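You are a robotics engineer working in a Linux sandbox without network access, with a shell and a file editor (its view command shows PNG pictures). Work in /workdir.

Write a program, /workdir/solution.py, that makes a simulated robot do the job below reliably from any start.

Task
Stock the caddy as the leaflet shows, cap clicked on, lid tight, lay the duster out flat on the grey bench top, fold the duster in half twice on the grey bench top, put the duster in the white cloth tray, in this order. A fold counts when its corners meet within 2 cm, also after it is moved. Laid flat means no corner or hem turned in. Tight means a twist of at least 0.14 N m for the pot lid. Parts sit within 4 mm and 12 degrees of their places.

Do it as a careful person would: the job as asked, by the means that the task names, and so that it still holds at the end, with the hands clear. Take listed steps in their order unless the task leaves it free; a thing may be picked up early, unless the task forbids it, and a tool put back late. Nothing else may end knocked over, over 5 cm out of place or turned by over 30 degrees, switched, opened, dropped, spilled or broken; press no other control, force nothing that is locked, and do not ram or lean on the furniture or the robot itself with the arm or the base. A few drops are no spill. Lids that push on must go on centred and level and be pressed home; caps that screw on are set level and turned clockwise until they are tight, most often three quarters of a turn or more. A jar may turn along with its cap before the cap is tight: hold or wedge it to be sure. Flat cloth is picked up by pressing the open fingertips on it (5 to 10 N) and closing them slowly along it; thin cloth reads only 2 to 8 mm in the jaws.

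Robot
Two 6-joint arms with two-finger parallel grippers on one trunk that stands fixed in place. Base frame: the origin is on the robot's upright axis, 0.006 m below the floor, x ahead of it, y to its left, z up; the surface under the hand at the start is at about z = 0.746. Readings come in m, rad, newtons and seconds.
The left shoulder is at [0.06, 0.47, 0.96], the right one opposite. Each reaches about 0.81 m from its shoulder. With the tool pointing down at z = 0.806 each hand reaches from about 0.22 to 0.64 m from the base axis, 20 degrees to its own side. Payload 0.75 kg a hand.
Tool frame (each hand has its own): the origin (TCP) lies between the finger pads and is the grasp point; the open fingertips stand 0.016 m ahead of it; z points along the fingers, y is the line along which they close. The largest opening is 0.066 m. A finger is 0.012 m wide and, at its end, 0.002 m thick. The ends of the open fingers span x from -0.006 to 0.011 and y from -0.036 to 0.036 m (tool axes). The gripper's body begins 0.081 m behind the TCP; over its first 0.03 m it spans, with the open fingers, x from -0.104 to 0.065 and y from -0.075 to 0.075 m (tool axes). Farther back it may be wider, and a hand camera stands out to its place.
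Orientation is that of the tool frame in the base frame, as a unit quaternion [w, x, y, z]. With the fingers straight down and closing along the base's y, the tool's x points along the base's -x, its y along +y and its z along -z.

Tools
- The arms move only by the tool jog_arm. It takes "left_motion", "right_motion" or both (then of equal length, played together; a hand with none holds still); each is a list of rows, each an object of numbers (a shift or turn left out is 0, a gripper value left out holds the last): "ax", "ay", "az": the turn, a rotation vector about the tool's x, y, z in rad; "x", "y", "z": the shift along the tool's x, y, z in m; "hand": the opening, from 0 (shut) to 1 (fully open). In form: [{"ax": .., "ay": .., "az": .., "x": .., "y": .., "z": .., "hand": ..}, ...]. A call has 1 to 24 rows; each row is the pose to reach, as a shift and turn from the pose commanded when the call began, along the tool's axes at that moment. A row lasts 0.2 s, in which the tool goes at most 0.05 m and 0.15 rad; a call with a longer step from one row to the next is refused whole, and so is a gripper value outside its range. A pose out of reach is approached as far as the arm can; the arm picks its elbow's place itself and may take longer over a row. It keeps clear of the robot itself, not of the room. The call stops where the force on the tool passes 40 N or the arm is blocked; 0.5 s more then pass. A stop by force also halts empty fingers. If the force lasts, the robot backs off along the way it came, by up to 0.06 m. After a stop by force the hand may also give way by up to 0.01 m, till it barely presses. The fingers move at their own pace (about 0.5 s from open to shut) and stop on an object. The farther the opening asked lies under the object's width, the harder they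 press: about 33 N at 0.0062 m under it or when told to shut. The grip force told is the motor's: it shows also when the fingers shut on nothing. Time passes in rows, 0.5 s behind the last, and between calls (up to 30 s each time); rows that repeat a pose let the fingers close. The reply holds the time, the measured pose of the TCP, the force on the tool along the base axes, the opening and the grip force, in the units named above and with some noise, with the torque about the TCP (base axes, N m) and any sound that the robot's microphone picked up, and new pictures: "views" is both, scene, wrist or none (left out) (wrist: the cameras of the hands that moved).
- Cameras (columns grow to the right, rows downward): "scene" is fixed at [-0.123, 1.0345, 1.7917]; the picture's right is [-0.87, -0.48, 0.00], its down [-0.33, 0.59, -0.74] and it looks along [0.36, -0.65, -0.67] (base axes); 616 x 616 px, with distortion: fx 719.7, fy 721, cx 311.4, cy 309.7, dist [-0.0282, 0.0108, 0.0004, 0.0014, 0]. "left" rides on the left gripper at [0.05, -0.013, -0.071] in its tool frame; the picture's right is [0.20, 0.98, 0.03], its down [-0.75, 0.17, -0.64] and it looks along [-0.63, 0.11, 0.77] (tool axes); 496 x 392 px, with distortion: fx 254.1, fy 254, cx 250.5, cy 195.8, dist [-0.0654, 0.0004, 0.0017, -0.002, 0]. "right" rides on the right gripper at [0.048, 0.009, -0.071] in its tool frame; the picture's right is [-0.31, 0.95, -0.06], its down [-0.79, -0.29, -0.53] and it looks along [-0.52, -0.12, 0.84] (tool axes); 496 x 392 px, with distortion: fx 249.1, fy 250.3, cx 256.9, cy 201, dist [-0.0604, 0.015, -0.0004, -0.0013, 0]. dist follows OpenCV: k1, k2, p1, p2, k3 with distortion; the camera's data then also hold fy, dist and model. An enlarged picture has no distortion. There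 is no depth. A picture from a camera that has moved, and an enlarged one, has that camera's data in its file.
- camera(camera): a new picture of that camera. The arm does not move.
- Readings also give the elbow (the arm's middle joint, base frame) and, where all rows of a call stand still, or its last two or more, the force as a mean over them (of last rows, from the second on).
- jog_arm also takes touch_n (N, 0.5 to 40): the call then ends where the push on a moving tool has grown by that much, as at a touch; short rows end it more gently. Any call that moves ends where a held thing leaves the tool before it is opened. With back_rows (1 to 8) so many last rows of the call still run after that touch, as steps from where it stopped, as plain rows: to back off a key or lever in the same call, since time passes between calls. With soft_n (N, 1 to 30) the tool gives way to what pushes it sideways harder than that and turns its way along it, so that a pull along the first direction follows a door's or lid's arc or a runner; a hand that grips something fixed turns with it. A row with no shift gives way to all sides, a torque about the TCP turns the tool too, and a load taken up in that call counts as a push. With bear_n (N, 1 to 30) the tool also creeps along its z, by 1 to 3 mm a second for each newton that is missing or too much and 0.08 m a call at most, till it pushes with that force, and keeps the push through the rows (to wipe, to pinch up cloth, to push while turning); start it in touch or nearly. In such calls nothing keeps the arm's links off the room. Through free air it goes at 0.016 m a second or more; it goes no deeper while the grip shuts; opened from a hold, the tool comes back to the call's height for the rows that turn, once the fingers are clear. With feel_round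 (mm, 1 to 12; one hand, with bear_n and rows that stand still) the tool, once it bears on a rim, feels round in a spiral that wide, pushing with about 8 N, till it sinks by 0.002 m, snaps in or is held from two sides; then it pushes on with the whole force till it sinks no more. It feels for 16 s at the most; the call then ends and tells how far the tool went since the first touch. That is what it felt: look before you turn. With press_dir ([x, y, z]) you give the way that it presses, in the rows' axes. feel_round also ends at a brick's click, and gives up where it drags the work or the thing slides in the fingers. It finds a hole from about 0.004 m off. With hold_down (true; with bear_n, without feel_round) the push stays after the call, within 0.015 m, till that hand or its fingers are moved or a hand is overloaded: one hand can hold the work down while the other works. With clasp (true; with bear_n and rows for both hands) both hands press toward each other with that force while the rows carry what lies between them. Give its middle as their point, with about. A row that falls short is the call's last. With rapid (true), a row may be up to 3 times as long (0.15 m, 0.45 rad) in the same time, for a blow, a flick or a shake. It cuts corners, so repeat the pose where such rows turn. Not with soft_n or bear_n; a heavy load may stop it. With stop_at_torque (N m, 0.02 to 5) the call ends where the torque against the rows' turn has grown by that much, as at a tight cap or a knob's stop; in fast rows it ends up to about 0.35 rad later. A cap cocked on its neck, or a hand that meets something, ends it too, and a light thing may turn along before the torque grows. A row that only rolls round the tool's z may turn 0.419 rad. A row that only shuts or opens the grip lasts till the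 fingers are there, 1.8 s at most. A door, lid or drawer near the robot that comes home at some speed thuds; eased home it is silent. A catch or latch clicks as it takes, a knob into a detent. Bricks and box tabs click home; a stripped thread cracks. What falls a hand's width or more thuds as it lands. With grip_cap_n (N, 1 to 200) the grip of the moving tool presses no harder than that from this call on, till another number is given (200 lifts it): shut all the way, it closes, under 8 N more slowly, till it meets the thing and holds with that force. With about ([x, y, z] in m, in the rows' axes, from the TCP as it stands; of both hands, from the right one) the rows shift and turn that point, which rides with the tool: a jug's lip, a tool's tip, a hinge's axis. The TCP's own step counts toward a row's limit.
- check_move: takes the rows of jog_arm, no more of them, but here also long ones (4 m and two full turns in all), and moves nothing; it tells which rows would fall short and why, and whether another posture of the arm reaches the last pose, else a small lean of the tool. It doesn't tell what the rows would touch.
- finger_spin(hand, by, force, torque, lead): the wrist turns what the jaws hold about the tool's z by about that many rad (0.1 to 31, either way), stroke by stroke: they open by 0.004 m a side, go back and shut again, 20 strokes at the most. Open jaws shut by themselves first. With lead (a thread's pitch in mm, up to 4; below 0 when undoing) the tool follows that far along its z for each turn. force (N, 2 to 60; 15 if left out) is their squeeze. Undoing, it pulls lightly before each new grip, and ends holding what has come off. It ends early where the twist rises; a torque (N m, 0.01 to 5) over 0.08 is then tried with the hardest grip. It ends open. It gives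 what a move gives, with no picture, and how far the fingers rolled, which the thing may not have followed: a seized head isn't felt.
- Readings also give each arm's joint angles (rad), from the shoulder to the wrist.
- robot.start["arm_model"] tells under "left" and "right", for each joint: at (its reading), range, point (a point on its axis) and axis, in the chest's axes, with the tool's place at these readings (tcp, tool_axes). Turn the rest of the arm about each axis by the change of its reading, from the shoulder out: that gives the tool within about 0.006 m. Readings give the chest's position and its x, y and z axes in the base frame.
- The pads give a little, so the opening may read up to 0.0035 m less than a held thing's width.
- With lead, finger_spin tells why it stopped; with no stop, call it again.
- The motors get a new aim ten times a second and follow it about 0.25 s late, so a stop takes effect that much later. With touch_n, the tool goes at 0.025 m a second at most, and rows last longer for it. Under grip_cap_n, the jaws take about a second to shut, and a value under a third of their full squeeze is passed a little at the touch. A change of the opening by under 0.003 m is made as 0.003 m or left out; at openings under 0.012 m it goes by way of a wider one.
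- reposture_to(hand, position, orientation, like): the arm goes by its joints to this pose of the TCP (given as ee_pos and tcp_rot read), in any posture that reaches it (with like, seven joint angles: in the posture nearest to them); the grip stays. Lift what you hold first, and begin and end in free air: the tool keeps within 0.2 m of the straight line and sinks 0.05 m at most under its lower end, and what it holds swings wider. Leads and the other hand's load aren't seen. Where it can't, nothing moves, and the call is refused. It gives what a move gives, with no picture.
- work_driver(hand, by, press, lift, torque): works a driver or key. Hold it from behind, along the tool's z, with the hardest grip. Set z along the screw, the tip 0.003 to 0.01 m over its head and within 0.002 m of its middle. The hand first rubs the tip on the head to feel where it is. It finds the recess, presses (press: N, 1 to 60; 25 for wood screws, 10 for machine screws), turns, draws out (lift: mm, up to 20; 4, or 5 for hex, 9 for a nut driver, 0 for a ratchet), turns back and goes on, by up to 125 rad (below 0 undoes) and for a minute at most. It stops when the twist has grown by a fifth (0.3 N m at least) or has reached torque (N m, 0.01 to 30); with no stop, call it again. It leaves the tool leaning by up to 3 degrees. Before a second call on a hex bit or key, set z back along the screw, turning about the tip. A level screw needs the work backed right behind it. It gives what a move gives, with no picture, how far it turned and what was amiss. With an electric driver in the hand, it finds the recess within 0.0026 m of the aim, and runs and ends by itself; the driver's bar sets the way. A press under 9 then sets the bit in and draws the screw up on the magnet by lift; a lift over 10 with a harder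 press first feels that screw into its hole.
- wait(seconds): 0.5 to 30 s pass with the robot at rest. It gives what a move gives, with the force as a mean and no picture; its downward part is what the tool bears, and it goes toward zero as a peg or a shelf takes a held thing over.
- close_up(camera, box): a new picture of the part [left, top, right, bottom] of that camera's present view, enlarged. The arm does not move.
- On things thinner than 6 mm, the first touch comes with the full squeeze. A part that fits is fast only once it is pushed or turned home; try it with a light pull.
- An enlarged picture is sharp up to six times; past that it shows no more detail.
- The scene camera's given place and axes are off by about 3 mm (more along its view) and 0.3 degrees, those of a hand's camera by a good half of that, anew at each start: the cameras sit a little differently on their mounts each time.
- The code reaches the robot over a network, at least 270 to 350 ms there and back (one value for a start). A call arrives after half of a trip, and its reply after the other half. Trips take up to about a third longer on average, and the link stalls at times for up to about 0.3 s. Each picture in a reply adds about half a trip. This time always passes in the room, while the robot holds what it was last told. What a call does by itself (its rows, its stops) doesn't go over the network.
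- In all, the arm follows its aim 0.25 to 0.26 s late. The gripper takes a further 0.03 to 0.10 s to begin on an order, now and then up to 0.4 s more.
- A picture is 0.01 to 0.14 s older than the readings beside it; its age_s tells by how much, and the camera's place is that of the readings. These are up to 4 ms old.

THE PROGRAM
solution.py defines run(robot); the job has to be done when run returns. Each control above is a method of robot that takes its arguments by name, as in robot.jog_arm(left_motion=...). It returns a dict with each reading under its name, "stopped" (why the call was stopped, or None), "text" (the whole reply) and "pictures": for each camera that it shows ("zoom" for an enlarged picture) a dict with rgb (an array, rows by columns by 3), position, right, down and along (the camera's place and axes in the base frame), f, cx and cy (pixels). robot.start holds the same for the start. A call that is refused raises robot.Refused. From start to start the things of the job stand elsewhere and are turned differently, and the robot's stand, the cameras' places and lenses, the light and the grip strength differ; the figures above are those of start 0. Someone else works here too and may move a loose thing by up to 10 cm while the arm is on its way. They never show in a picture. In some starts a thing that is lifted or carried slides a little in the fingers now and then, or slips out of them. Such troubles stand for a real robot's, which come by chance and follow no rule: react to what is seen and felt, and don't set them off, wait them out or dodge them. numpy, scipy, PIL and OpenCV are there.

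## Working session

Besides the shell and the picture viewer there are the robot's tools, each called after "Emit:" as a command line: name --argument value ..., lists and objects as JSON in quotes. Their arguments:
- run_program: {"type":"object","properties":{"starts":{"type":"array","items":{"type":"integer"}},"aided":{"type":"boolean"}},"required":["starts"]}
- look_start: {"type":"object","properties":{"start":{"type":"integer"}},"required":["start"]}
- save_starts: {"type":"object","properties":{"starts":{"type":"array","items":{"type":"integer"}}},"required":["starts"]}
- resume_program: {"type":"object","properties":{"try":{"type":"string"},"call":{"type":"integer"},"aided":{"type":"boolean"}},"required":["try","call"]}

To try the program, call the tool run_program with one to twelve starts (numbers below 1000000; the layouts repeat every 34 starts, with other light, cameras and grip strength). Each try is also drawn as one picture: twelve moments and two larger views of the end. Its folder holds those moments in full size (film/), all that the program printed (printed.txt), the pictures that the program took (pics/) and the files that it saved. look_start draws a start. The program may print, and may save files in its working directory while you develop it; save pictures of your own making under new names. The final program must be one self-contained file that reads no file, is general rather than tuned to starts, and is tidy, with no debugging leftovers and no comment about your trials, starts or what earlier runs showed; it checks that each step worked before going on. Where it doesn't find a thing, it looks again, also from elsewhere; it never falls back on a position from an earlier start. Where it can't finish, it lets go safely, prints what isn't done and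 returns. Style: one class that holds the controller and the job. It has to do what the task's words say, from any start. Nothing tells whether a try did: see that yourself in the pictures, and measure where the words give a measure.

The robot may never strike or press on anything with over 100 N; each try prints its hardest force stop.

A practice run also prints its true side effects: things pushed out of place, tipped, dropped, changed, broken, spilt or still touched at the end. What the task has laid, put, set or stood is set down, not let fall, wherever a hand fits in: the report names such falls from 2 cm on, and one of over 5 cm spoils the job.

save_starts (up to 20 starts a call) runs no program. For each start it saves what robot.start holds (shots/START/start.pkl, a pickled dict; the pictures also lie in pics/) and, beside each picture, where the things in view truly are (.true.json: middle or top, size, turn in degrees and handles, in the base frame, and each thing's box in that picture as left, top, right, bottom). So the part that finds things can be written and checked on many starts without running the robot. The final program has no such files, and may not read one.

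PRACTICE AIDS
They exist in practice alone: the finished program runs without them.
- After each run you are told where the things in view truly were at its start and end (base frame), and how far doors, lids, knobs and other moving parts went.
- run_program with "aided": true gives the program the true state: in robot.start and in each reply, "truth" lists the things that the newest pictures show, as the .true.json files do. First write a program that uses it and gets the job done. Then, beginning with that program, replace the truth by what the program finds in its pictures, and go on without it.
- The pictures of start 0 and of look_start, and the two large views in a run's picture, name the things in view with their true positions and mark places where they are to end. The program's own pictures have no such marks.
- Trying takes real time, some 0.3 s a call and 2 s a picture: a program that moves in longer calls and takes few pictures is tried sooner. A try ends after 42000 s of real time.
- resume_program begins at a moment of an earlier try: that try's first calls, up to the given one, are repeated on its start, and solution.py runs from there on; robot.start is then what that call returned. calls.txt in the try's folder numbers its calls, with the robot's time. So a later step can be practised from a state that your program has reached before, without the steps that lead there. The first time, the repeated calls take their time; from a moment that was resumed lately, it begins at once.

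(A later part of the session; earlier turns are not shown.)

```bash
cd /workdir && cat src/30_control.py src/35_plan.py
```

```text
class Job:
    """The controller of both arms and the job that they do."""

    def __init__(self, robot):
        self.robot = robot
        self.now = dict(robot.start)
        pictures = robot.start["pictures"]
        self.wide = dict(pictures)
        self.grey = {kind: np.full(3, 155.0) for kind in itertools.product(pictures, (False, True))}
        self.scene_frame = camera_pose(pictures["scene"])
        self.q = {hand: self.read_joints(hand) for hand in HANDS}
        self.aim = {hand: self.q[hand] - GRAVITY_LAG for hand in HANDS}
        self.going = {hand: np.zeros(6) for hand in HANDS}
        self.sag = {hand: GRAVITY_LAG for hand in HANDS}
        self.stand = {hand: np.eye(4) for hand in HANDS}
        self.zero = {hand: np.zeros(6) for hand in HANDS}
        self.mount = {hand: inverse(self.tool(hand)) @ camera_pose(pictures[hand]) for hand in HANDS}
        self.told_mount = dict(self.mount)
        self.level = BENCH_HEIGHT
        self.bench = None
        self.place = {}
        self.seated = []
        self.held = {hand: None for hand in HANDS}
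        self.lost = {}
        self.mishaps = 0
        self.clicked = False
        self.lid_turn = 0.0
        self.stocker = "left"
        self.caddy_home = None
        self.site = None
        self.hem = None
        self.folds = 0
        self.hangs = 0
        self.pulls = 0
        self.random = np.random.default_rng(0)

    # ------------------------------------------------------------ readings

    def call(self, control, **arguments):
        reply = getattr(self.robot, control)(**arguments)
        self.now.update(reply)
        self.clicked |= any("heard" in line and ("snap" in line or "click" in line) for line in reply["text"].splitlines())
        for hand in HANDS:
            if hand + "_ee_pos" in reply:
                self.q[hand] = self.read_joints(hand)
        return reply

    def read_joints(self, hand):
        """The joint readings, sharpened by the tool's position, which is told more finely."""
        q = np.array(self.now[hand + "_joint angles"])[JOINTS]
        rates = joint_rates(hand, q)[3:]
        miss = np.array(self.now[hand + "_ee_pos"]) - forward(hand, q)[:3, 3]
        return q + rates.T @ np.linalg.solve(rates @ rates.T + 0.1 * np.eye(3), miss)

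    @staticmethod
    def sharpen(hand, q, tool):
        """The joint readings near q that give this reading of the tool's pose."""
        weights = np.repeat([0.3, 1.0], 3)
        here = inverse(forward(hand, q))
        rates = np.array([six_of(here @ forward(hand, q + 1e-5 * step)) for step in np.eye(6)]) * weights / 1e-5
        return q + np.linalg.solve(rates @ rates.T + 1e-4 * np.eye(6), rates @ (six_of(here @ tool) * weights))

    def tool(self, hand, q=None):
        """Where the tool truly is, now or at these joint readings."""
        return self.stand[hand] @ forward(hand, (self.q[hand] if q is None else q) + self.zero[hand])

    def posture(self, hand, tool):
        """The joint readings at which the tool truly has this pose."""
        return backward(hand, inverse(self.stand[hand]) @ tool) - self.zero[hand]

    def width(self, hand):
        return self.now[hand + "_grip_width"]

    def force(self, hand):
        return np.array(self.now[hand + "_wrist_force"])

    # ------------------------------------------------------------ motion

    def lead(self, hand, path):
        """Aims that run ahead of a joint path by what gravity and friction will hold each joint back."""
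        anchor, aims = self.q[hand], []
        for q in path:
            moved = ((q - anchor) * self.going[hand] > 0) | (np.abs(q - anchor) > 0.35 * FRICTION_LAG)
            self.going[hand] = np.where(moved, np.sign(q - anchor), self.going[hand])
            anchor = np.where(moved, q, anchor)
            aims.append(q - self.sag[hand] + self.going[hand] * FRICTION_LAG)
        return np.array(aims)

    def strain(self, hand, q, force):
        """How far the aims must lie beyond a posture for the fingers to push straight down."""
        return -force * joint_rates(hand, q + self.zero[hand], PADS)[5] / STIFFNESS

    def play(self, aims, widths=None, **options):
        """Send joint aims for one or both arms as rows; gives the last reply."""
        aims = {hand: np.clip(path, JOINT_LOW - JOINT_SPARE, JOINT_HIGH + JOINT_SPARE) for hand, path in aims.items()}
        count = max(len(path) for path in aims.values())
        frames = {hand: [forward(hand, q) for q in [self.aim[hand], *path] + [path[-1]] * (count - len(path))]
                  for hand, path in aims.items()}
        rows = {hand: [] for hand in aims}
        for i in range(count):
            steps = [six_of(inverse(path[i]) @ path[i + 1]) for path in frames.values()]
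            longest = max(max(length(step[:3]) / 0.148, length(step[3:]) / 0.049) for step in steps)
            pieces = int(longest / (3 if options.get("rapid") else 1)) + 1
            for hand, path in frames.items():
                opening = (widths or {}).get(hand)
                opening = opening if opening is None else np.broadcast_to(opening, count)[i]
                rows[hand] += [(between(path[i], path[i + 1], (k + 1) / pieces), opening) for k in range(pieces)]
        origin = {hand: path[0] for hand, path in frames.items()}
        total = len(next(iter(rows.values())))
        for chunk in np.array_split(np.arange(total), -(-total // 24)):
            motions = {}
            for hand in aims:
                motions[hand + "_motion"] = [self.row(inverse(origin[hand]) @ rows[hand][i][0], rows[hand][i][1])
                                             for i in chunk]
                origin[hand] = rows[hand][chunk[-1]][0]
            reply = self.call("jog_arm", **motions, **options)
            reply["whole"] = not reply["stopped"] and "out of reach" not in reply["text"]
            if not reply["whole"]:
                break
        for hand, path in aims.items():
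            self.aim[hand] = np.array(path[-1])
            if not reply["whole"]:
                self.aim[hand], self.sag[hand], self.going[hand] = self.q[hand], GRAVITY_LAG, np.zeros(6)
        return reply

    @staticmethod
    def row(step, opening=None):
        row = dict(zip(("ax", "ay", "az", "x", "y", "z"), map(float, six_of(step))))
        if opening is not None:
            row["hand"] = float(np.clip(opening / OPENING, 0, 1))
        return row

    def follow(self, paths, widths=None, touching=False, **options):
        """Move one or both arms along joint paths; in free air, learn how far they sag."""
        if any(q[1] > JOINT_HIGH[1] + 0.1 or q[2] < JOINT_LOW[2] - 0.2 for path in paths.values() for q in path):
            raise RuntimeError("a way leads out of reach")
        reply = self.play({hand: self.lead(hand, path) for hand, path in paths.items()}, widths, **options)
        if reply["stopped"] or "meet the other arm" in reply["text"]:
            raise RuntimeError(reply["stopped"] or "the arms are in each other's way")
        if reply["whole"] and not touching:
            for hand in paths:
                sag = self.q[hand] - self.aim[hand] + self.going[hand] * FRICTION_LAG
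                self.sag[hand] = sag - 0.5 * np.clip(sag - self.sag[hand], -0.005, 0.005)
                if (np.abs(sag - GRAVITY_LAG) > 0.025 + 2 * GRAVITY_LAG).any():
                    self.note('RESYNC', hand, sag * 1000)  #D
                    self.aim[hand], self.sag[hand] = self.aim[hand] + sag - GRAVITY_LAG, GRAVITY_LAG

    @staticmethod
    def eased(rows):
        """The parts of a way that its rows reach, with a soft start and end."""
        steps = np.r_[0.5, np.ones(max(0, int(np.ceil(rows - 1.25)))), 0.55, 0.2]
        return np.cumsum(steps) / steps.sum()

    def joint_path(self, hand, start, end, step=0.045):
        frames = [forward(hand, q) for q in np.linspace(start, end, 7)]
        moves = np.array([six_of(inverse(a) @ b) for a, b in zip(frames, frames[1:])])
        rows = max(6 * length(moves[:, :3]).max() / 0.14, 6 * length(moves[:, 3:]).max() / step,
                   np.abs(end - start).max() / 0.25)
        return [start + part * (end - start) for part in self.eased(rows)]

    def straight_path(self, hand, start, end, step=0.02):
        move = six_of(inverse(start) @ end)
        rows = max(length(move[:3]) / 0.12, length(move[3:]) / step)
        return [self.posture(hand, between(start, end, part)) for part in self.eased(rows)]

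    def slide(self, hand, goal, step=0.02, width=None, touching=False):
        self.follow({hand: self.straight_path(hand, self.tool(hand), goal, step)}, {hand: width}, touching)

    def approach(self, hand, goal, gaps, way=-UP):
        """Near a pose by stages, so that the arm learns its lag without turning back."""
        for gap in gaps:
            self.slide(hand, shifted(goal, -gap * way), 0.012)
            miss = goal[:3, 3] - gap * way - self.tool(hand)[:3, 3]
            if length(miss) > 0.018 or (miss @ way > 0.005 and -self.force(hand) @ way > 8):
                raise RuntimeError("something is in the hand's way")

    def set_jaws(self, hand, width):
        return self.play({hand: [self.aim[hand]]}, {hand: width})

    def stir(self, hand, radius):
        """Swing the fingertips once round by the wrist alone."""
        tool = forward(hand, self.aim[hand])
        wrist = carry(tool, -HAND_LENGTH * UP)
        swings = radius / (HAND_LENGTH + 0.03) * heading(np.arange(10) * 0.7 + 900 * radius)
        self.play({hand: [backward(hand, hinge(turn(way), wrist) @ tool) for way in swings] + [self.aim[hand]]})

    def push(self, hand, force):
        """Push straight down for a moment."""
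        aim, strain = self.aim[hand], self.strain(hand, self.q[hand], force)
        parts = np.r_[np.linspace(0, 1, int(force / 3) + 2)[1:], 1, 1, 0.5, 0]
        self.play({hand: aim + np.outer(parts, strain)})


    # ------------------------------------------------------------ keeping clear

    def clearance(self, hand, q, width=OPENING, skip=(), load=None):
        """How near an arm and its load come to the robot's platform, the bench and the things on it."""
        tool = self.tool(hand, q)
        points = carry(tool, hand_points(width))
        told = np.vstack([points, carry(forward(hand, q), hand_points(width))])
        platform = np.maximum(told[:, 0] - PLATFORM_EDGE, told[:, 2] - PLATFORM_TOP).min()
        load = load or self.held[hand]
        if load:
            points = np.vstack([points, carry(tool @ load[1], body_points(load[0]))])
            skip = (*skip, load[0])
        forearm = self.arm_spine(hand, q)[8:14]
        girth = np.r_[np.zeros(len(points)), np.full(len(forearm), 0.04)]
        points = np.vstack([points, forearm[:, :3]])
        gaps = [distance_to(name, frame, points) for name, frame in self.place.items() if name not in skip]
        if "bench" not in skip:
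            gaps.append(points[:, 2] - self.level)
        return min((np.min(gaps, 0) - girth).min(), platform)

    def arm_gap(self, postures):
        left, right = (self.arm_spine(hand, postures[hand]) for hand in HANDS)
        return (length(left[:, None, :3] - right[:, :3]) - left[:, 3:] - right[:, 3]).min()

    def route(self, hand, goal):
        """A joint path to a posture: straight if that is clear, else by way of raised ones."""
        start = self.q[hand]
        wanted = min(0.04, 0.8 * self.clearance(hand, start), 0.8 * self.clearance(hand, goal))

        def raised(q, height, drawn):
            tool = self.tool(hand, q)
            back = unit(flat(SHOULDER[hand] - tool[:3, 3])) * drawn
            lifted = shifted(tool, max(0.0, self.level + height - tool[2, 3]) * UP + back)
            return np.clip(self.posture(hand, lifted), JOINT_LOW, JOINT_HIGH)

        detours = [[]] + [[raised(start, height, 0.0), raised((start + goal) / 2, height, drawn),
                           raised(goal, height, 0.0)] for drawn in (0.0, 0.12) for height in (0.2, 0.28, 0.36)]
        options = []
        for detour in detours:
            stops = [start, *detour, goal]
            path = [q for a, b in zip(stops, stops[1:]) if np.abs(a - b).max() > 0.003
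                    for q in self.joint_path(hand, a, b)] or [goal]
            options.append((min(self.clearance(hand, q) for q in path), path))
            if options[-1][0] >= wanted:
                break
        return max(options, key=lambda option: option[0])[1]

    def make_room(self, hand, postures, watch=None):
        """Take the other arm away if it is near these postures or hides the points to watch."""
        other = OTHER[hand]
        near = min(self.arm_gap({hand: q, other: self.q[other]}) for q in postures) < 0.04
        if near or (watch is not None and self.hidden(other, self.q[other], watch) > 0):
            spines = np.vstack([self.arm_spine(hand, q)[:, :3] for q in postures])
            self.follow({other: self.route(other, self.resting_posture(other, watch, spines))})

    def travel(self, hand, goal, width=None):
        path = self.route(hand, goal)
        self.make_room(hand, path)
        self.follow({hand: path}, {hand: width})

    def park(self, points):
        """Take both arms out of the scene camera's way to some points."""
        goals = {hand: self.resting_posture(hand, points) for hand in HANDS}
        if any(np.abs(q - self.q[hand]).max() > 0.05 for hand, q in goals.items()):
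            self.go(goals, {hand: OPENING for hand in HANDS if not self.held[hand]})

    def hand_gap(self, postures):
        """How near the hands and forearms come to each other."""
        points = hand_points(0.03)[hand_points(0.03)[:, 2] < -0.05]
        left, right = (np.vstack([carry(self.tool(hand, q), points), self.arm_spine(hand, q)[7:14, :3]])
                       for hand, q in {**self.q, **postures}.items())
        girth = np.r_[np.zeros(len(points)), np.full(7, 0.05)]
        return (length(left[:, None] - right) - girth[:, None] - girth).min()

    def go(self, goals, widths):
        """Take one or both arms to some postures; where they would meet, one waits or both swing outward."""
        routes, options = {hand: np.array([self.q[hand], *self.route(hand, q)]) for hand, q in goals.items()}, []
        wanted = min(0.03, self.hand_gap({}) - 0.002, self.hand_gap(goals) - 0.002)
        for outward, delay in itertools.product((0.0, 0.12, 0.25), (0, 4, -4, 10, -10, 24, -24)):
            paths = {}
            for hand, route in routes.items():
                swung = route - outward * np.outer(np.sin(np.linspace(0, np.pi, len(route))), np.eye(6)[0])
                clear = outward and min(self.clearance(hand, q, skip=("duster",)) for q in swung) > 0.005
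                paths[hand] = [*[route[0]] * int(SENSE[hand] * delay), *(swung if clear else route)[1:]]
            options.append((min(self.hand_gap({hand: path[:row + 1][-1] for hand, path in paths.items()})
                                for row in range(max(map(len, paths.values())))), paths))
            if options[-1][0] >= wanted:
                break
        if outward or delay: self.note('   go', outward, delay, options[0][0], options[-1][0])  #D
        self.follow(max(options, key=lambda option: option[0])[1], widths)

    def within_reach(self, hand, rotation, tips, level_jaws=False):
        """The pose with the fingertips at a place, leaned outward as far as the arm needs it."""
        tool = pose(rotation, tips - rotation @ TIPS)
        axis = np.cross(unit(flat(tips - SHOULDER[hand])), UP)
        if level_jaws:
            axis = rotation[:, 1] * np.sign(rotation[:, 1] @ axis)

        def strained(lean):
            q = self.posture(hand, hinge(turn(axis * lean), tips) @ tool)
            return q[1] > JOINT_HIGH[1] - 0.02 or q[2] < 0.68 or q[4] > 1.85

        lean = 0.0
        if strained(lean):
            for step in 0.6 * 0.5 ** np.arange(9):
                lean += step * strained(lean + step)
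        return hinge(turn(axis * lean), tips) @ tool
```

```bash
cd /workdir && export PYTHONPATH=$PYTHONPATH:. && sed -i 's/j.spread=stop/Dev.spread=stop/' tmp/r5.py && ls runs/106_start57/ && rm -f runs/106_start57/state_475_seen.pkl && python build.py tmp/r5.py
```

```text
calls.txt
film
film.png
fit_475_cloth.jpg
log.pkl
notes.txt
pics
printed.txt
solution.py
state_475_seen.pkl
UNKNOWN in_tool
unused: {'work'} set()
```

Emit:
resume_program --try "096_start57" --call 472 --aided true

```text
start 57: the program ran to its end; ended at 973 s after 40 calls; force stops 0; side effects: none; picture: runs/107_start57/film.png
truly, at the start (base frame, m): care caddy middle [0.552, 0.241, 0.747], turned -105.0 degrees; spray can middle [0.53, 0.072, 0.783], turned 171.0 degrees; grease pot middle [0.322, 0.303, 0.758], turned -160.0 degrees; oil bottle middle [0.297, 0.017, 0.782], turned -89.0 degrees; wire brush middle [0.43, -0.414, 0.745], turned 42.0 degrees; brass rod middle [0.385, -0.414, 0.748], turned 42.0 degrees; polishing stone middle [0.332, -0.41, 0.738], turned 6.0 degrees; can cap middle [0.396, 0.013, 0.746], turned -72.0 degrees; pot lid middle [0.512, 0.389, 0.738], turned -11.0 degrees; duster middle [0.537, -0.112, 0.75], its own corners [[0.459, -0.037, 0.733], [0.445, -0.153, 0.736], [0.617, -0.122, 0.733], [0.621, -0.012, 0.739]], 27% lying open; grey bench top top [0.601, -0.057, 0.732], turned -84.0 degrees; white cloth tray top [0.704, -0.385, 0.736], turned -73.0 degrees; tool rest middle [0.373, -0.343, 0.738], turned -138.0 degrees
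truly, at the end (base frame, m): care caddy middle [0.623, 0.381, 0.747], turned -102.0 degrees; spray can middle [0.655, 0.441, 0.79], turned -161.0 degrees; grease pot middle [0.627, 0.321, 0.765], turned 104.0 degrees; oil bottle middle [0.642, 0.382, 0.789], turned 28.0 degrees; wire brush middle [0.605, 0.45, 0.795], turned 167.0 degrees; brass rod middle [0.594, 0.393, 0.794], turned 125.0 degrees; polishing stone middle [0.579, 0.332, 0.789], turned -12.0 degrees; can cap middle [0.655, 0.441, 0.833], turned -31.0 degrees; pot lid middle [0.627, 0.321, 0.789], turned 48.0 degrees; duster middle [0.465, -0.041, 0.736], its own corners [[0.488, 0.147, 0.749], [0.478, -0.196, 0.738], [0.475, -0.24, 0.733], [0.535, 0.111, 0.733]], 43% lying open; grey bench top top [0.601, -0.057, 0.732], turned -84.0 degrees; white cloth tray top [0.704, -0.385, 0.736], turned -73.0 degrees; tool rest middle [0.375, -0.342, 0.738], turned -137.0 degrees; cloth tray middle [0.704, -0.385, 0.745], turned -73.0 degrees
Traceback (most recent call last):
  File "solution.py", line 3010, in run
    try: experiment(job)
         ~~~~~~~~~~^^^^^
  File "solution.py", line 3025, in experiment
    j.fold_duster();j.mark('folded')
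    ~~~~~~~~~~~~~^^
  File "solution.py", line 2683, in fold_duster
    self.spread(rim, DUSTER_SIZE[:2])
    ~~~~~~~~~~~^^^^^^^^^^^^^^^^^^^^^^
  File "solution.py", line 3023, in stop
    def stop(*a): raise KeyError('spread')
                  ^^^^^^^^^^^^^^^^^^^^^^^^
KeyError: 'spread'
```

```bash
cd /workdir && cat runs/107_start57/notes.txt | cut -c1-260 && ls runs/107_start57 runs/107_start57/pics
```

```text
STATE (np.float64(0.002871211209544239), -1799083658.0568879, '/workdir/runs/096_start57/state_472_seen.pkl')
[475 896.5] cloth area 1.006 sides [356. 272. 359. 276.] dent 6 | (0.99, 8) [[263, 132, 1], [308, -215, 6], [575, -189, 1], [535, 165, 1]] 
[475 896.5] MARK seen real 4 cpu 1
[477 900.1] aim left [-0.49 -0.96] 1.0
[478 900.1] aim right [0.23 1.35] 0.998
[489 927.9]    slid left 0.021 [[263, 124, 1], [331, -213, 4], [575, -189, 1], [527, 164, 1]]
[493 936.8]    slid right 0.062 [[262, 127, 10], [263, -204, 6], [526, -217, 1], [531, 141, 1]]
[495 939.1]    slid right 0.055 [[263, 128, 10], [245, -202, -3], [506, -230, 1], [531, 127, 1]]
[497 941.5]    slid right 0.03 [[263, 128, 10], [254, -198, -37], [483, -244, 1], [530, 111, 1]]
[499 944.7]    SNAP left [[263, 128, 10], [251, -192, -40], [482, -243, 1], [530, 111, 1]] 0.0018 307 [ 1.5 -1.8  0.2]
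[499 944.7] GRIP left 0.0018 0.021 [[21, 11, -13]]
[499 944.7] GRIP right 0.0018 0.03 [[33, -22, 41]]
[504 950.9] cloth track left 1.2229 [537.39 127.39] [  0. -39.] [[392, 138, 148], [388, -186, 58], [476, -237, 1], [541, 111, 1]]
[504 950.9] cloth track right 0.2401 [ 566.28 -230.04] [ -8. -39.] [[392, 138, 148], [388, -186, 58], [476, -237, 1], [541, 111, 1]]
[506 957.2]    SNAP down [[541, 118, 23], [489, -190, 17], [479, -240, 1], [540, 109, 1]] [0.0018, 0.0014] [10, 9]
[506 957.2] steeper [[0, 0, 0, 0, 0, 0, 0, 0, 0, 0, 0, 0, 0], [1, 0, 0, 0, 0, 0, 0, 0, 0, 0, 0, 0, 1]]
[512 971.6] cloth area 0.434 sides [374. 108. 371. 125.] dent 20 | (0.43, 23) [[489, 147, 17], [481, -196, 6], [478, -240, 1], [536, 112, 1]] ('GAP', [60, 44, 343, 356, 387, 312])
[512 971.6] MARK seen real 197 cpu 2
[512 971.6] Traceback (most recent call last):
  File "solution.py", line 3010, in run
    try: experiment(job)
         ~~~~~~~~~~^^^^^
  File "solution.py", line 3025, in experiment
    j.fold_duster();j.mark('folded')
    ~~~~~~~~~~~~~^^
  File "solution.py", line 2683, in fold_duster
    self.spread(rim, DUSTER_SIZE[:2])
    ~~~~~~~~~~~^^^^^^^^^^^^^^^^^^^^^^
  File "solution.py", line 3023, in stop
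    def stop(*a): raise KeyError('spread')
                  ^^^^^^^^^^^^^^^^^^^^^^^^
KeyError: 'spread'

runs/107_start57:
calls.txt
film
film.png
fit_475_cloth.jpg
fit_477_007_aim.jpg
fit_478_008_aim.jpg
fit_512_cloth.jpg
log.pkl
notes.txt
pics
printed.txt
solution.py
state_475_seen.pkl
state_512_seen.pkl

runs/107_start57/pics:
528_right.json
528_right.png
530_left.json
530_left.png
531_right.json
531_right.png
533_left.json
533_left.png
534_right.json
534_right.png
545_left.json
545_left.png
549_right.json
549_right.png
551_right.json
551_right.png
554_right.json
554_right.png
556_left.json
556_left.png
559_zoom.json
559_zoom.png
560_left.json
560_left.png
561_right.json
561_right.png
563_zoom.json
563_zoom.png
568_left.json
568_left.png
569_right.json
569_right.png
```

```bash
cd /workdir && export PYTHONPATH=$PYTHONPATH:. && cat tmp/show.py && python tmp/show.py 3 496 107_start57:545,549,551,554,556,559 && python tmp/tr.py 107_start57 480 498
```

```text
"""show.py COLS W item... ; item = RUN:N (view of call N), RUN:fN (fit pictures of call N), or a file"""
from dev.util import *
cols,w=int(sys.argv[1]),int(sys.argv[2]);ims=[];C={}
for a in sys.argv[3:]:
    if ':' not in a: L=[cv2.imread(a)]
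    else:
        run,ns=a.split(':');L=[]
        for n in ns.split(','):
            if n[0]=='f': L+=[cv2.imread(f) for f in sorted(glob.glob(f'runs/{run}/fit_{int(n[1:]):03d}_*'))]
            else:
                V=C.setdefault(run,None) or views(run);C[run]=V;k=max(k for k in V if k<=int(n));L.append(bgr(load(V[k])['image']))
    for im in L:
        s=w/max(im.shape[:2]);im=cv2.resize(im,None,fx=s,fy=s,interpolation=cv2.INTER_AREA);cv2.putText(im,a[-22:],(3,12),0,.4,(255,255,255));ims.append(im)
H=max(i.shape[0] for i in ims);ims=[np.pad(i,((0,H-i.shape[0]),(0,w-i.shape[1]),(0,0))) for i in ims]
while len(ims)%cols: ims.append(ims[0]*0)
cv2.imwrite('tmp/o.png',np.vstack([np.hstack(ims[i:i+cols]) for i in range(0,len(ims),cols)]))Traceback (most recent call last):
  File "/workdir/tmp/tr.py", line 3, in <module>
    r=sys.argv[1];j=state(r,'site');log=pickle.load(open(glob.glob(f'runs/{r}')[0]+'/log.pkl','rb'));T=inverse(j.to_true());last=None
                    ~~~~~^^^^^^^^^^
  File "/workdir/dev/util.py", line 13, in state
    run=sorted(glob.glob(f'/workdir/runs/{run}*'),key=len)[0];f=sorted(glob.glob(f'{run}/state_*{name}.pkl'),key=lambda f:int(f.split('state_')[1].split('_')[0]))[-1]
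                                                                ~~~~~~~~~~~~~~~~~~~~~~~~~~~~~~~~~~~~~~~~~~~~~~~~~~~~~~~~~~~~~~~~~~~~~~~~~~~~~~~~~~~~~~~~~~~~~~~~~~^^^^
IndexError: list index out of range
```

View /workdir/tmp/o.png

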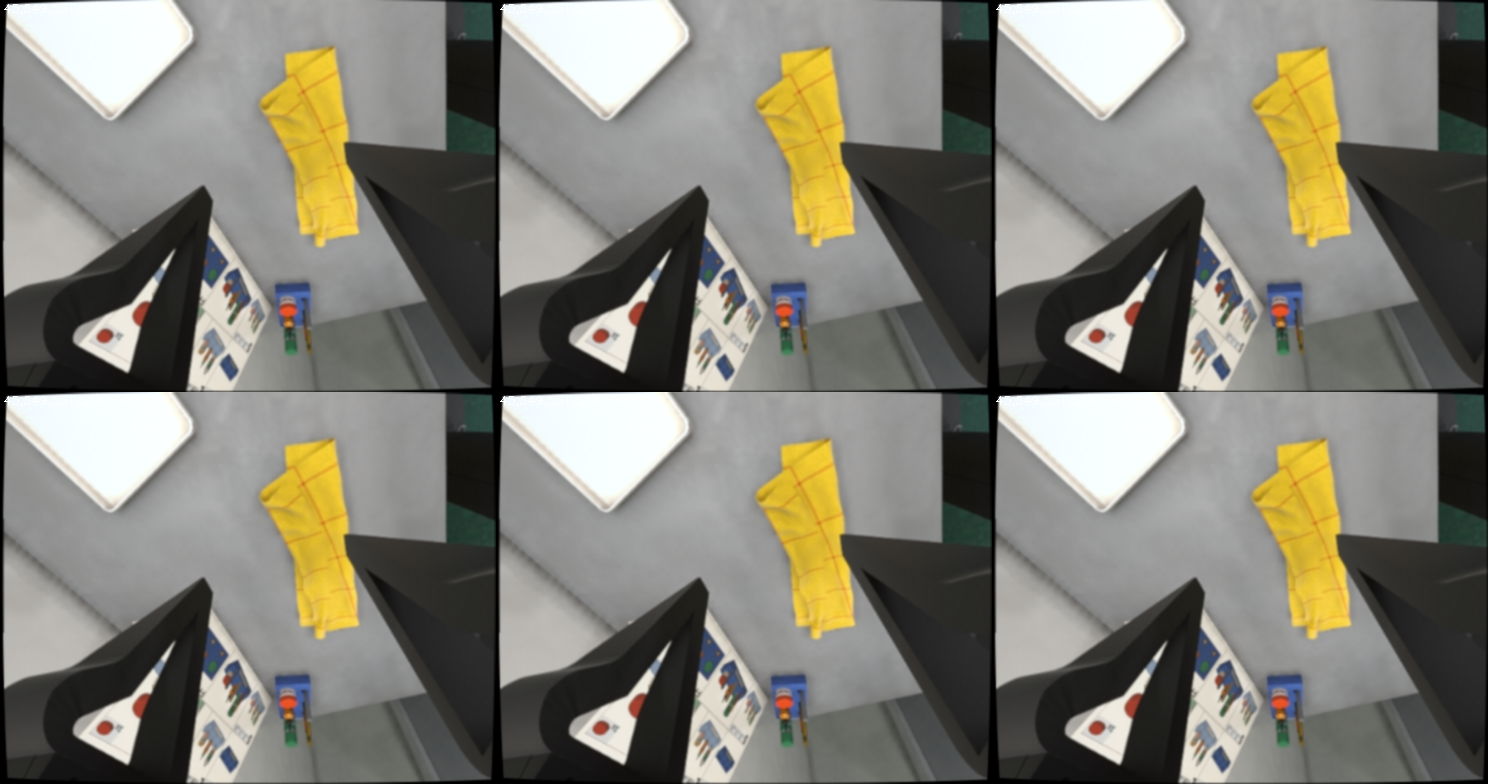

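```bash
cd /workdir && export PYTHONPATH=$PYTHONPATH:. && python tmp/show.py 3 496 107_start57:489,493,495,497,499,502 && cat tmp/tr.py && sed -i "s/j=state(r,'site')/j=state(r,'seen')/" tmp/tr.py && python tmp/tr.py 107_start57 480 498
```

```text
"""tr.py RUN from to : true corners and fingertips at pictures"""
from dev.util import *
r=sys.argv[1];j=state(r,'site');log=pickle.load(open(glob.glob(f'runs/{r}')[0]+'/log.pkl','rb'));T=inverse(j.to_true());last=None
f=lambda p:'%4d%5d%4d'%tuple(np.round((p-j.level*UP)*1000))
for e in log:
    if int(sys.argv[2])<=e['n']<=int(sys.argv[3]):
        d=[t for t in e['reply'].get('truth',[]) if t['name']=='duster']
        if d:
            s=' |'.join(f(p) for p in carry(T,np.array(d[0]['own_corners'])))
            if s!=last: print(e['n'],s,'  tips',' |'.join(f(carry(e['tool'][h],TIPS)) for h in HANDS))
            last=s
480  263  132   1 | 308 -215   6 | 575 -189   1 | 535  165   1   tips  360  132   3 | 400 -192   2
481  289  136   1 | 337 -213   7 | 574 -189   1 | 528  164   1   tips  372  129   2 | 413 -189   2
482  282  132   1 | 334 -212   6 | 574 -189   1 | 528  164   1   tips  376  133  59 | 414 -189  59
486  278  132   1 | 323 -211   3 | 576 -189   1 | 523  164   1   tips  350  108  22 | 379 -170  20
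487  278  132   1 | 331 -213   5 | 575 -189   1 | 523  164   1   tips  349  107  22 | 386 -183   6
488  263  124   1 | 331 -213   4 | 575 -189   1 | 527  164   1   tips  283  102  23 | 386 -183   6
490  262  126  10 | 331 -213   4 | 575 -189   1 | 528  165   1   tips  286  114   8 | 386 -183   6
491  263  127  10 | 332 -214   4 | 575 -189   1 | 528  165   1   tips  286  114   8 | 381 -170  23
492  262  127  10 | 264 -204   6 | 527 -216   1 | 531  141   1   tips  286  114   8 | 316 -179  21
493  262  127  10 | 263 -204   6 | 526 -217   1 | 531  141   1   tips  286  114   8 | 316 -179  21
494  263  128  10 | 245 -202  -3 | 506 -230   1 | 531  127   1   tips  286  114   8 | 297 -180  21
496  263  128  10 | 254 -198 -37 | 483 -244   1 | 530  111   1   tips  286  114   8 | 277 -183  21
498  263  128  10 | 250 -192 -40 | 482 -243   1 | 530  111   1   tips  286  114   8 | 284 -198   6
```

View /workdir/tmp/o.png

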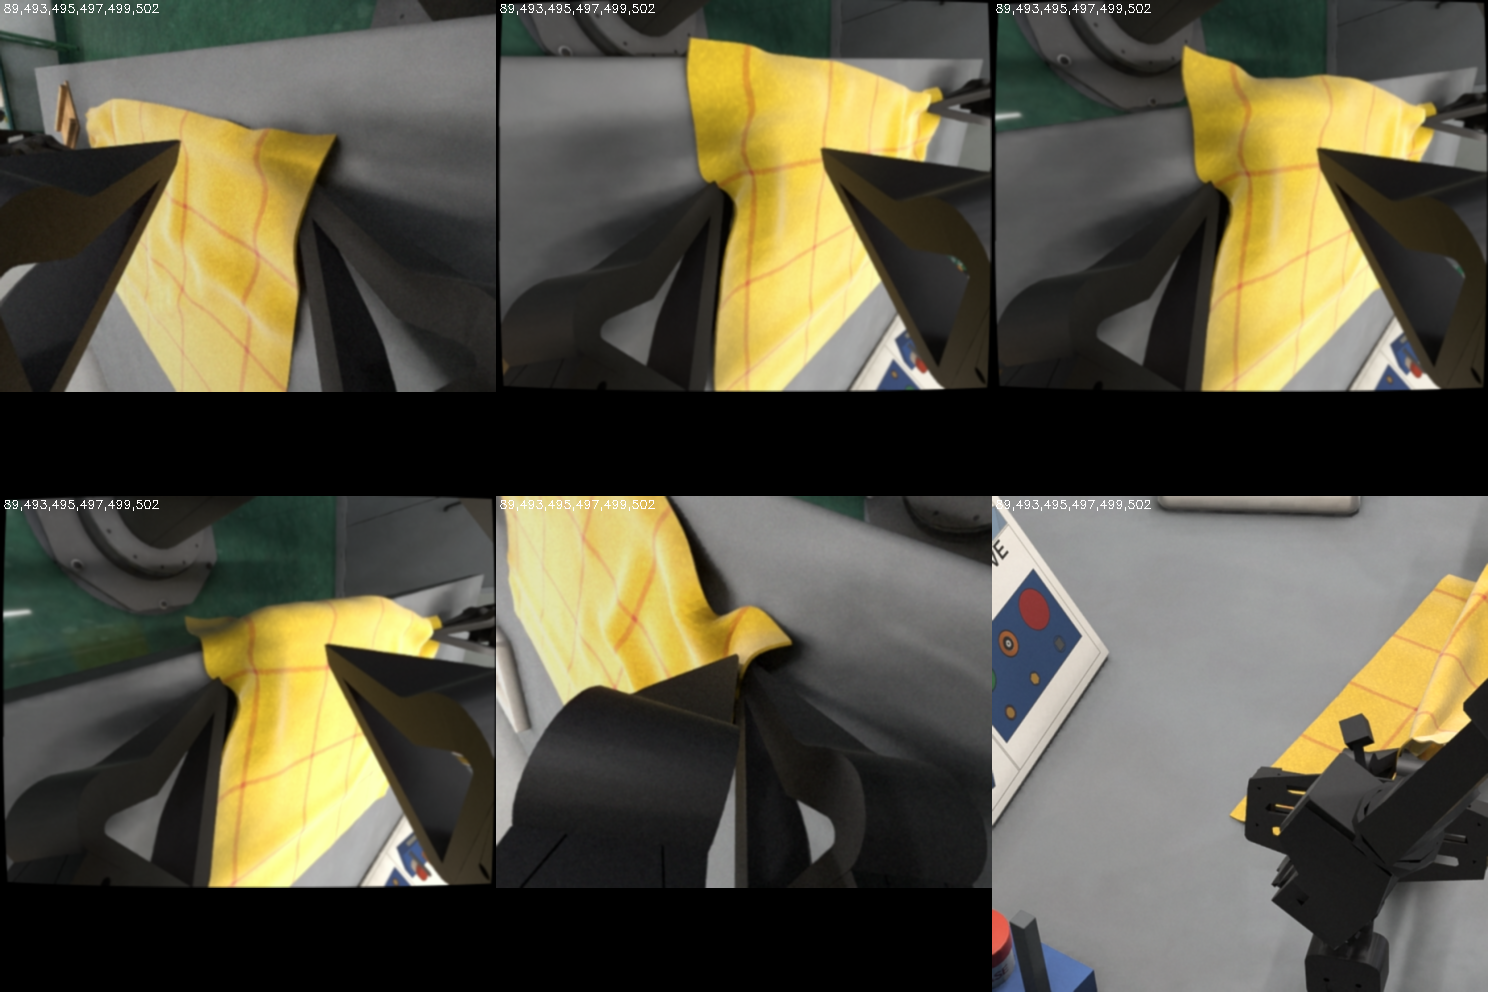

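```bash
cd /workdir && export PYTHONPATH=$PYTHONPATH:. && cat > tmp/e.py <<'EOF'
from dev.ed import *
put('src/70_cloth.py','take_sides','''    def take_sides(self, corners):
        """Put a finger under each ruck, then slide one hand after the other to its corner and shut it.

        Gives the corners as they have come to lie and how far they stand out beyond the fingers.
        """
        entry, corners, ends = self.side_path(corners, ENTRY), dict(corners), {}
        self.hover_over(entry[0], ENTRY[0, 3])
        self.sweep(entry[1:2], 0.012, touching=False)
        self.sweep(entry[2:-1], 0.007)
        for hand in HANDS:
            for left in (2, 1, 0):
                self.sweep(self.side_path({hand: corners[hand]}, ENTRY[-1:]), 0.008)
                ends[hand] = self.overhang(hand, corners[hand])
                self.note('   slid', hand, ends[hand], self.own())  #D
                if ends[hand] < END_INSET + 0.008 or not left:
                    break
                corners[hand] = corners[hand] @ pose(np.eye(3), max(END_INSET - ends[hand], -0.02) * EX)
            self.side_stroke({hand: corners[hand]}, np.linspace(ENTRY[-1], self.arc()[0], 8))
        return corners, ends
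''')
EOF
python tmp/e.py && python build.py tmp/r5.py
```

```text
UNKNOWN in_tool
unused: {'work'} set()
```

Emit:
resume_program --try "096_start57" --call 472 --aided true

```text
start 57: the program ran to its end; ended at 1115 s after 105 calls; force stops 0; side effects: none; picture: runs/108_start57/film.png
truly, at the start (base frame, m): care caddy middle [0.552, 0.241, 0.747], turned -105.0 degrees; spray can middle [0.53, 0.072, 0.783], turned 171.0 degrees; grease pot middle [0.322, 0.303, 0.758], turned -160.0 degrees; oil bottle middle [0.297, 0.017, 0.782], turned -89.0 degrees; wire brush middle [0.43, -0.414, 0.745], turned 42.0 degrees; brass rod middle [0.385, -0.414, 0.748], turned 42.0 degrees; polishing stone middle [0.332, -0.41, 0.738], turned 6.0 degrees; can cap middle [0.396, 0.013, 0.746], turned -72.0 degrees; pot lid middle [0.512, 0.389, 0.738], turned -11.0 degrees; duster middle [0.537, -0.112, 0.75], its own corners [[0.459, -0.037, 0.733], [0.445, -0.153, 0.736], [0.617, -0.122, 0.733], [0.621, -0.012, 0.739]], 27% lying open; grey bench top top [0.601, -0.057, 0.732], turned -84.0 degrees; white cloth tray top [0.704, -0.385, 0.736], turned -73.0 degrees; tool rest middle [0.373, -0.343, 0.738], turned -138.0 degrees
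truly, at the end (base frame, m): care caddy middle [0.623, 0.381, 0.747], turned -102.0 degrees; spray can middle [0.655, 0.441, 0.79], turned -161.0 degrees; grease pot middle [0.627, 0.321, 0.765], turned 104.0 degrees; oil bottle middle [0.642, 0.382, 0.789], turned 28.0 degrees; wire brush middle [0.605, 0.45, 0.795], turned 167.0 degrees; brass rod middle [0.594, 0.393, 0.794], turned 125.0 degrees; polishing stone middle [0.579, 0.332, 0.789], turned -12.0 degrees; can cap middle [0.655, 0.441, 0.833], turned -31.0 degrees; pot lid middle [0.627, 0.321, 0.789], turned 48.0 degrees; duster middle [0.705, -0.393, 0.741], its own corners [[0.624, -0.328, 0.743], [0.62, -0.325, 0.738], [0.621, -0.32, 0.737], [0.625, -0.34, 0.756]], 26% lying open; grey bench top top [0.601, -0.057, 0.732], turned -84.0 degrees; white cloth tray top [0.704, -0.385, 0.736], turned -73.0 degrees; cloth tray middle [0.704, -0.385, 0.745], turned -73.0 degrees; tool rest middle [0.375, -0.342, 0.738], turned -137.0 degrees
```

```bash
cd /workdir && export PYTHONPATH=$PYTHONPATH:. && cat runs/108_start57/notes.txt | grep -v 'aim\|MARK' | cut -c1-240 && ls runs/108_start57/ | grep cloth && python tmp/show.py 4 400 $(ls runs/108_start57/*cloth.jpg)
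```

```text
STATE (np.float64(0.002871211209544239), -1799083658.0568879, '/workdir/runs/096_start57/state_472_seen.pkl')
[475 896.8] cloth area 1.006 sides [356. 272. 359. 276.] dent 6 | (0.99, 8) [[263, 132, 1], [308, -215, 6], [575, -189, 1], [535, 165, 1]] 
[488 925.3]    slid left 0.017 [[268, 129, 1], [306, -210, 6], [575, -189, 1], [530, 165, 1]]
[491 931.3]    slid right 0.025 [[263, 125, 20], [302, -209, 11], [575, -189, 1], [531, 165, 1]]
[493 934.5]    SNAP left [[263, 125, 20], [303, -206, 21], [575, -189, 1], [531, 165, 1]] 0.0018 307 [ 1.8 -2.1  0. ]
[493 934.5] GRIP left 0.0018 0.017 [[21, 0, -17]]
[493 934.5] GRIP right 0.0018 0.025 [[21, -2, -18]]
[498 940.7] cloth track left 2.089 [533.29 167.37] [-4.  1.] [[399, 142, 148], [439, -194, 148], [576, -189, 1], [532, 165, 1]]
[498 940.7] cloth track right 2.1219 [ 575.53 -190.04] [1. 1.] [[399, 142, 148], [439, -194, 148], [576, -189, 1], [532, 165, 1]]
[500 946.6]    SNAP down [[535, 159, 24], [570, -179, 25], [577, -189, 1], [536, 165, 1]] [0.0018, 0.0018] [9, 10]
[500 946.6] steeper [[0, 0, 0, 0, 0, 0, 0, 0, 0, 0, 0, 0, 0], [1, 0, 0, 0, 0, 0, 0, 0, 0, 0, 0, 0, 1]]
[506 961.0] cloth area 0.527 sides [363. 142. 364. 141.] dent 5 | (0.51, 11) [[536, 167, 5], [577, -184, 3], [577, -189, 1], [536, 165, 1]] ('GAP', [4, 5, 353, 356, 358, 351])
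[506 961.0] folding place 0.15 [0.45 0.  ] 0.0
[506 961.0] SWIVEL 1.0 0.11
[516 983.7] cloth area 0.527 sides [363. 144. 361. 141.] dent 7 | (0.52, 12) [[283, 76, 6], [635, 59, 3], [640, 58, 1], [286, 75, 1]] ('GAP', [5, 5, 352, 354, 357, 349])
[523 997.6]    go 0.0 -4 0.013 0.0241
[529 1013.0]    slid left 0.025 [[280, 68, 14], [628, 53, 3], [633, 52, 1], [282, 69, 5]]
[532 1019.2]    slid right 0.023 [[283, 67, 20], [628, 53, 3], [633, 52, 1], [284, 69, 17]]
[534 1022.4]    SNAP left [[282, 67, 20], [628, 53, 3], [633, 52, 1], [283, 69, 17]] 0.0024 87 [ 1.5 -2.5  2.2]
[534 1022.4] GRIP left 0.0024 0.025 [[20, -3, -14], [20, 1, -14]]
[534 1022.4] GRIP right 0.0024 0.023 []
[539 1029.0] cloth track left 2.1468 [633.32  56.21] [-8. -5.] [[457, 61, 186], [628, 53, 3], [633, 52, 1], [451, 57, 188]]
[539 1029.0] cloth track right 2.0289 [626.67 -92.63] [ -9. -10.] [[457, 61, 186], [628, 53, 3], [633, 52, 1], [451, 57, 188]]
[541 1035.8]    SNAP down [[612, 37, 38], [627, 53, 3], [632, 52, 1], [616, 29, 39]] [0.0024, 0.0024] [17, 16]
[541 1035.8] steeper [[0, 0, 0, 0, 0, 0, 0, 0, 0, 0, 0, 0, 0], [0, 0, 0, 0, 0, 0, 0, 0, 0, 0, 0, 0, 0]]
[547 1049.8] cloth area 0.267 sides [181. 146. 175. 146.] dent 5 | (0.26, 22) [[622, 54, 8], [626, 56, 3], [632, 54, 1], [622, 51, 18]] ('GAP', [10, 6, 6, 19, 12, 16])
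[550 1054.8] tray 0.9322 ('vs truth', [-4.2, -1.7, -0.5], -73.0, 0) 106.6038
[553 1060.6] cloth area 0.267 sides [181. 146. 177. 146.] dent 5 | (0.26, 22) [[622, 54, 8], [626, 56, 3], [632, 54, 1], [622, 51, 18]] ('GAP', [10, 6, 6, 19, 12, 16])
[564 1086.6] cloth area 0.269 sides [178. 149. 183. 142.] dent 7 | (0.26, 23) [[338, -73, 6], [334, -70, 2], [331, -65, 1], [340, -72, 19]] ('GAP', [13, 5, 6, 21, 11, 18])
[564 1086.6] tow 0.0057 [array([ 0.48, -0.11]), array([ 0.59, -0.21]), array([ 0.7 , -0.31]), array([ 0.73, -0.45])] lean 0.42
[570 1099.4] pinch right 0.056 3.0 0.0032 [ 4.5  1.4 -0.3] [ 2.28 -0.35  5.24] [ 481.53 -109.97] lean 0.4311
[571 1099.4]    SNAP gripped [[338, -71, 6], [333, -68, 2], [330, -63, 1], [344, -73, 19]] [0.0661, 0.0032] [296, 10]
[577 1114.4] cloth area 0.255 sides [179. 142. 176. 140.] dent 8 | (0.26, 31) [[628, -327, 11], [624, -324, 6], [625, -319, 5], [629, -339, 24]] ('GAP', [17, 5, 7, 27, 10, 23])
[577 1114.4] in tray -0.019
fit_475_cloth.jpg
fit_506_cloth.jpg
fit_516_cloth.jpg
fit_547_cloth.jpg
fit_553_cloth.jpg
fit_564_cloth.jpg
fit_577_cloth.jpg
```

View /workdir/tmp/o.png

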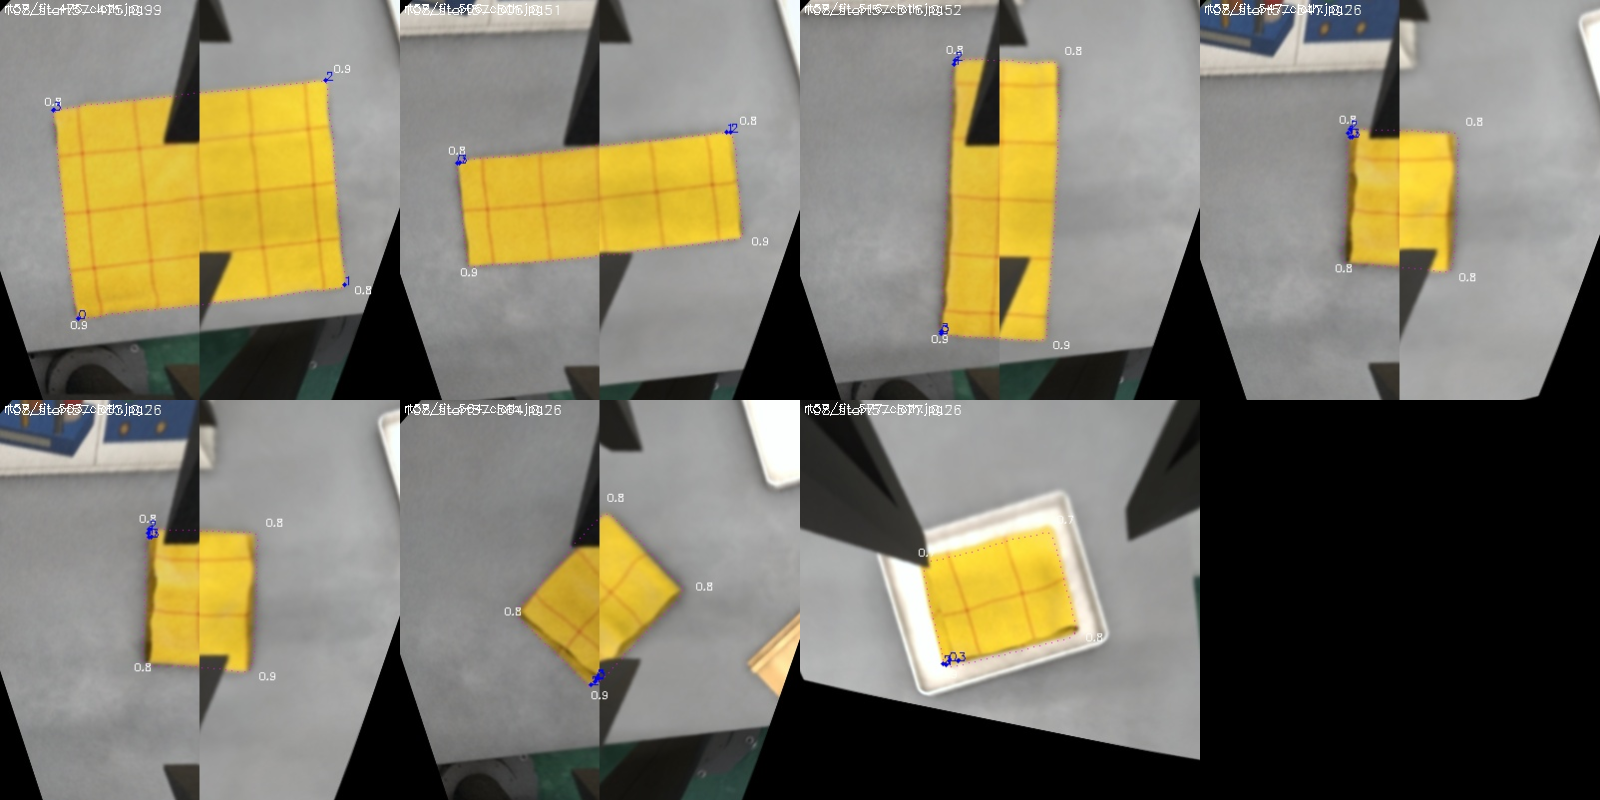

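```bash
cd /workdir && export PYTHONPATH=$PYTHONPATH:. && python tmp/show.py 3 520 108_start57:534,541,555,566,571,577
```

```text
(no output)
```

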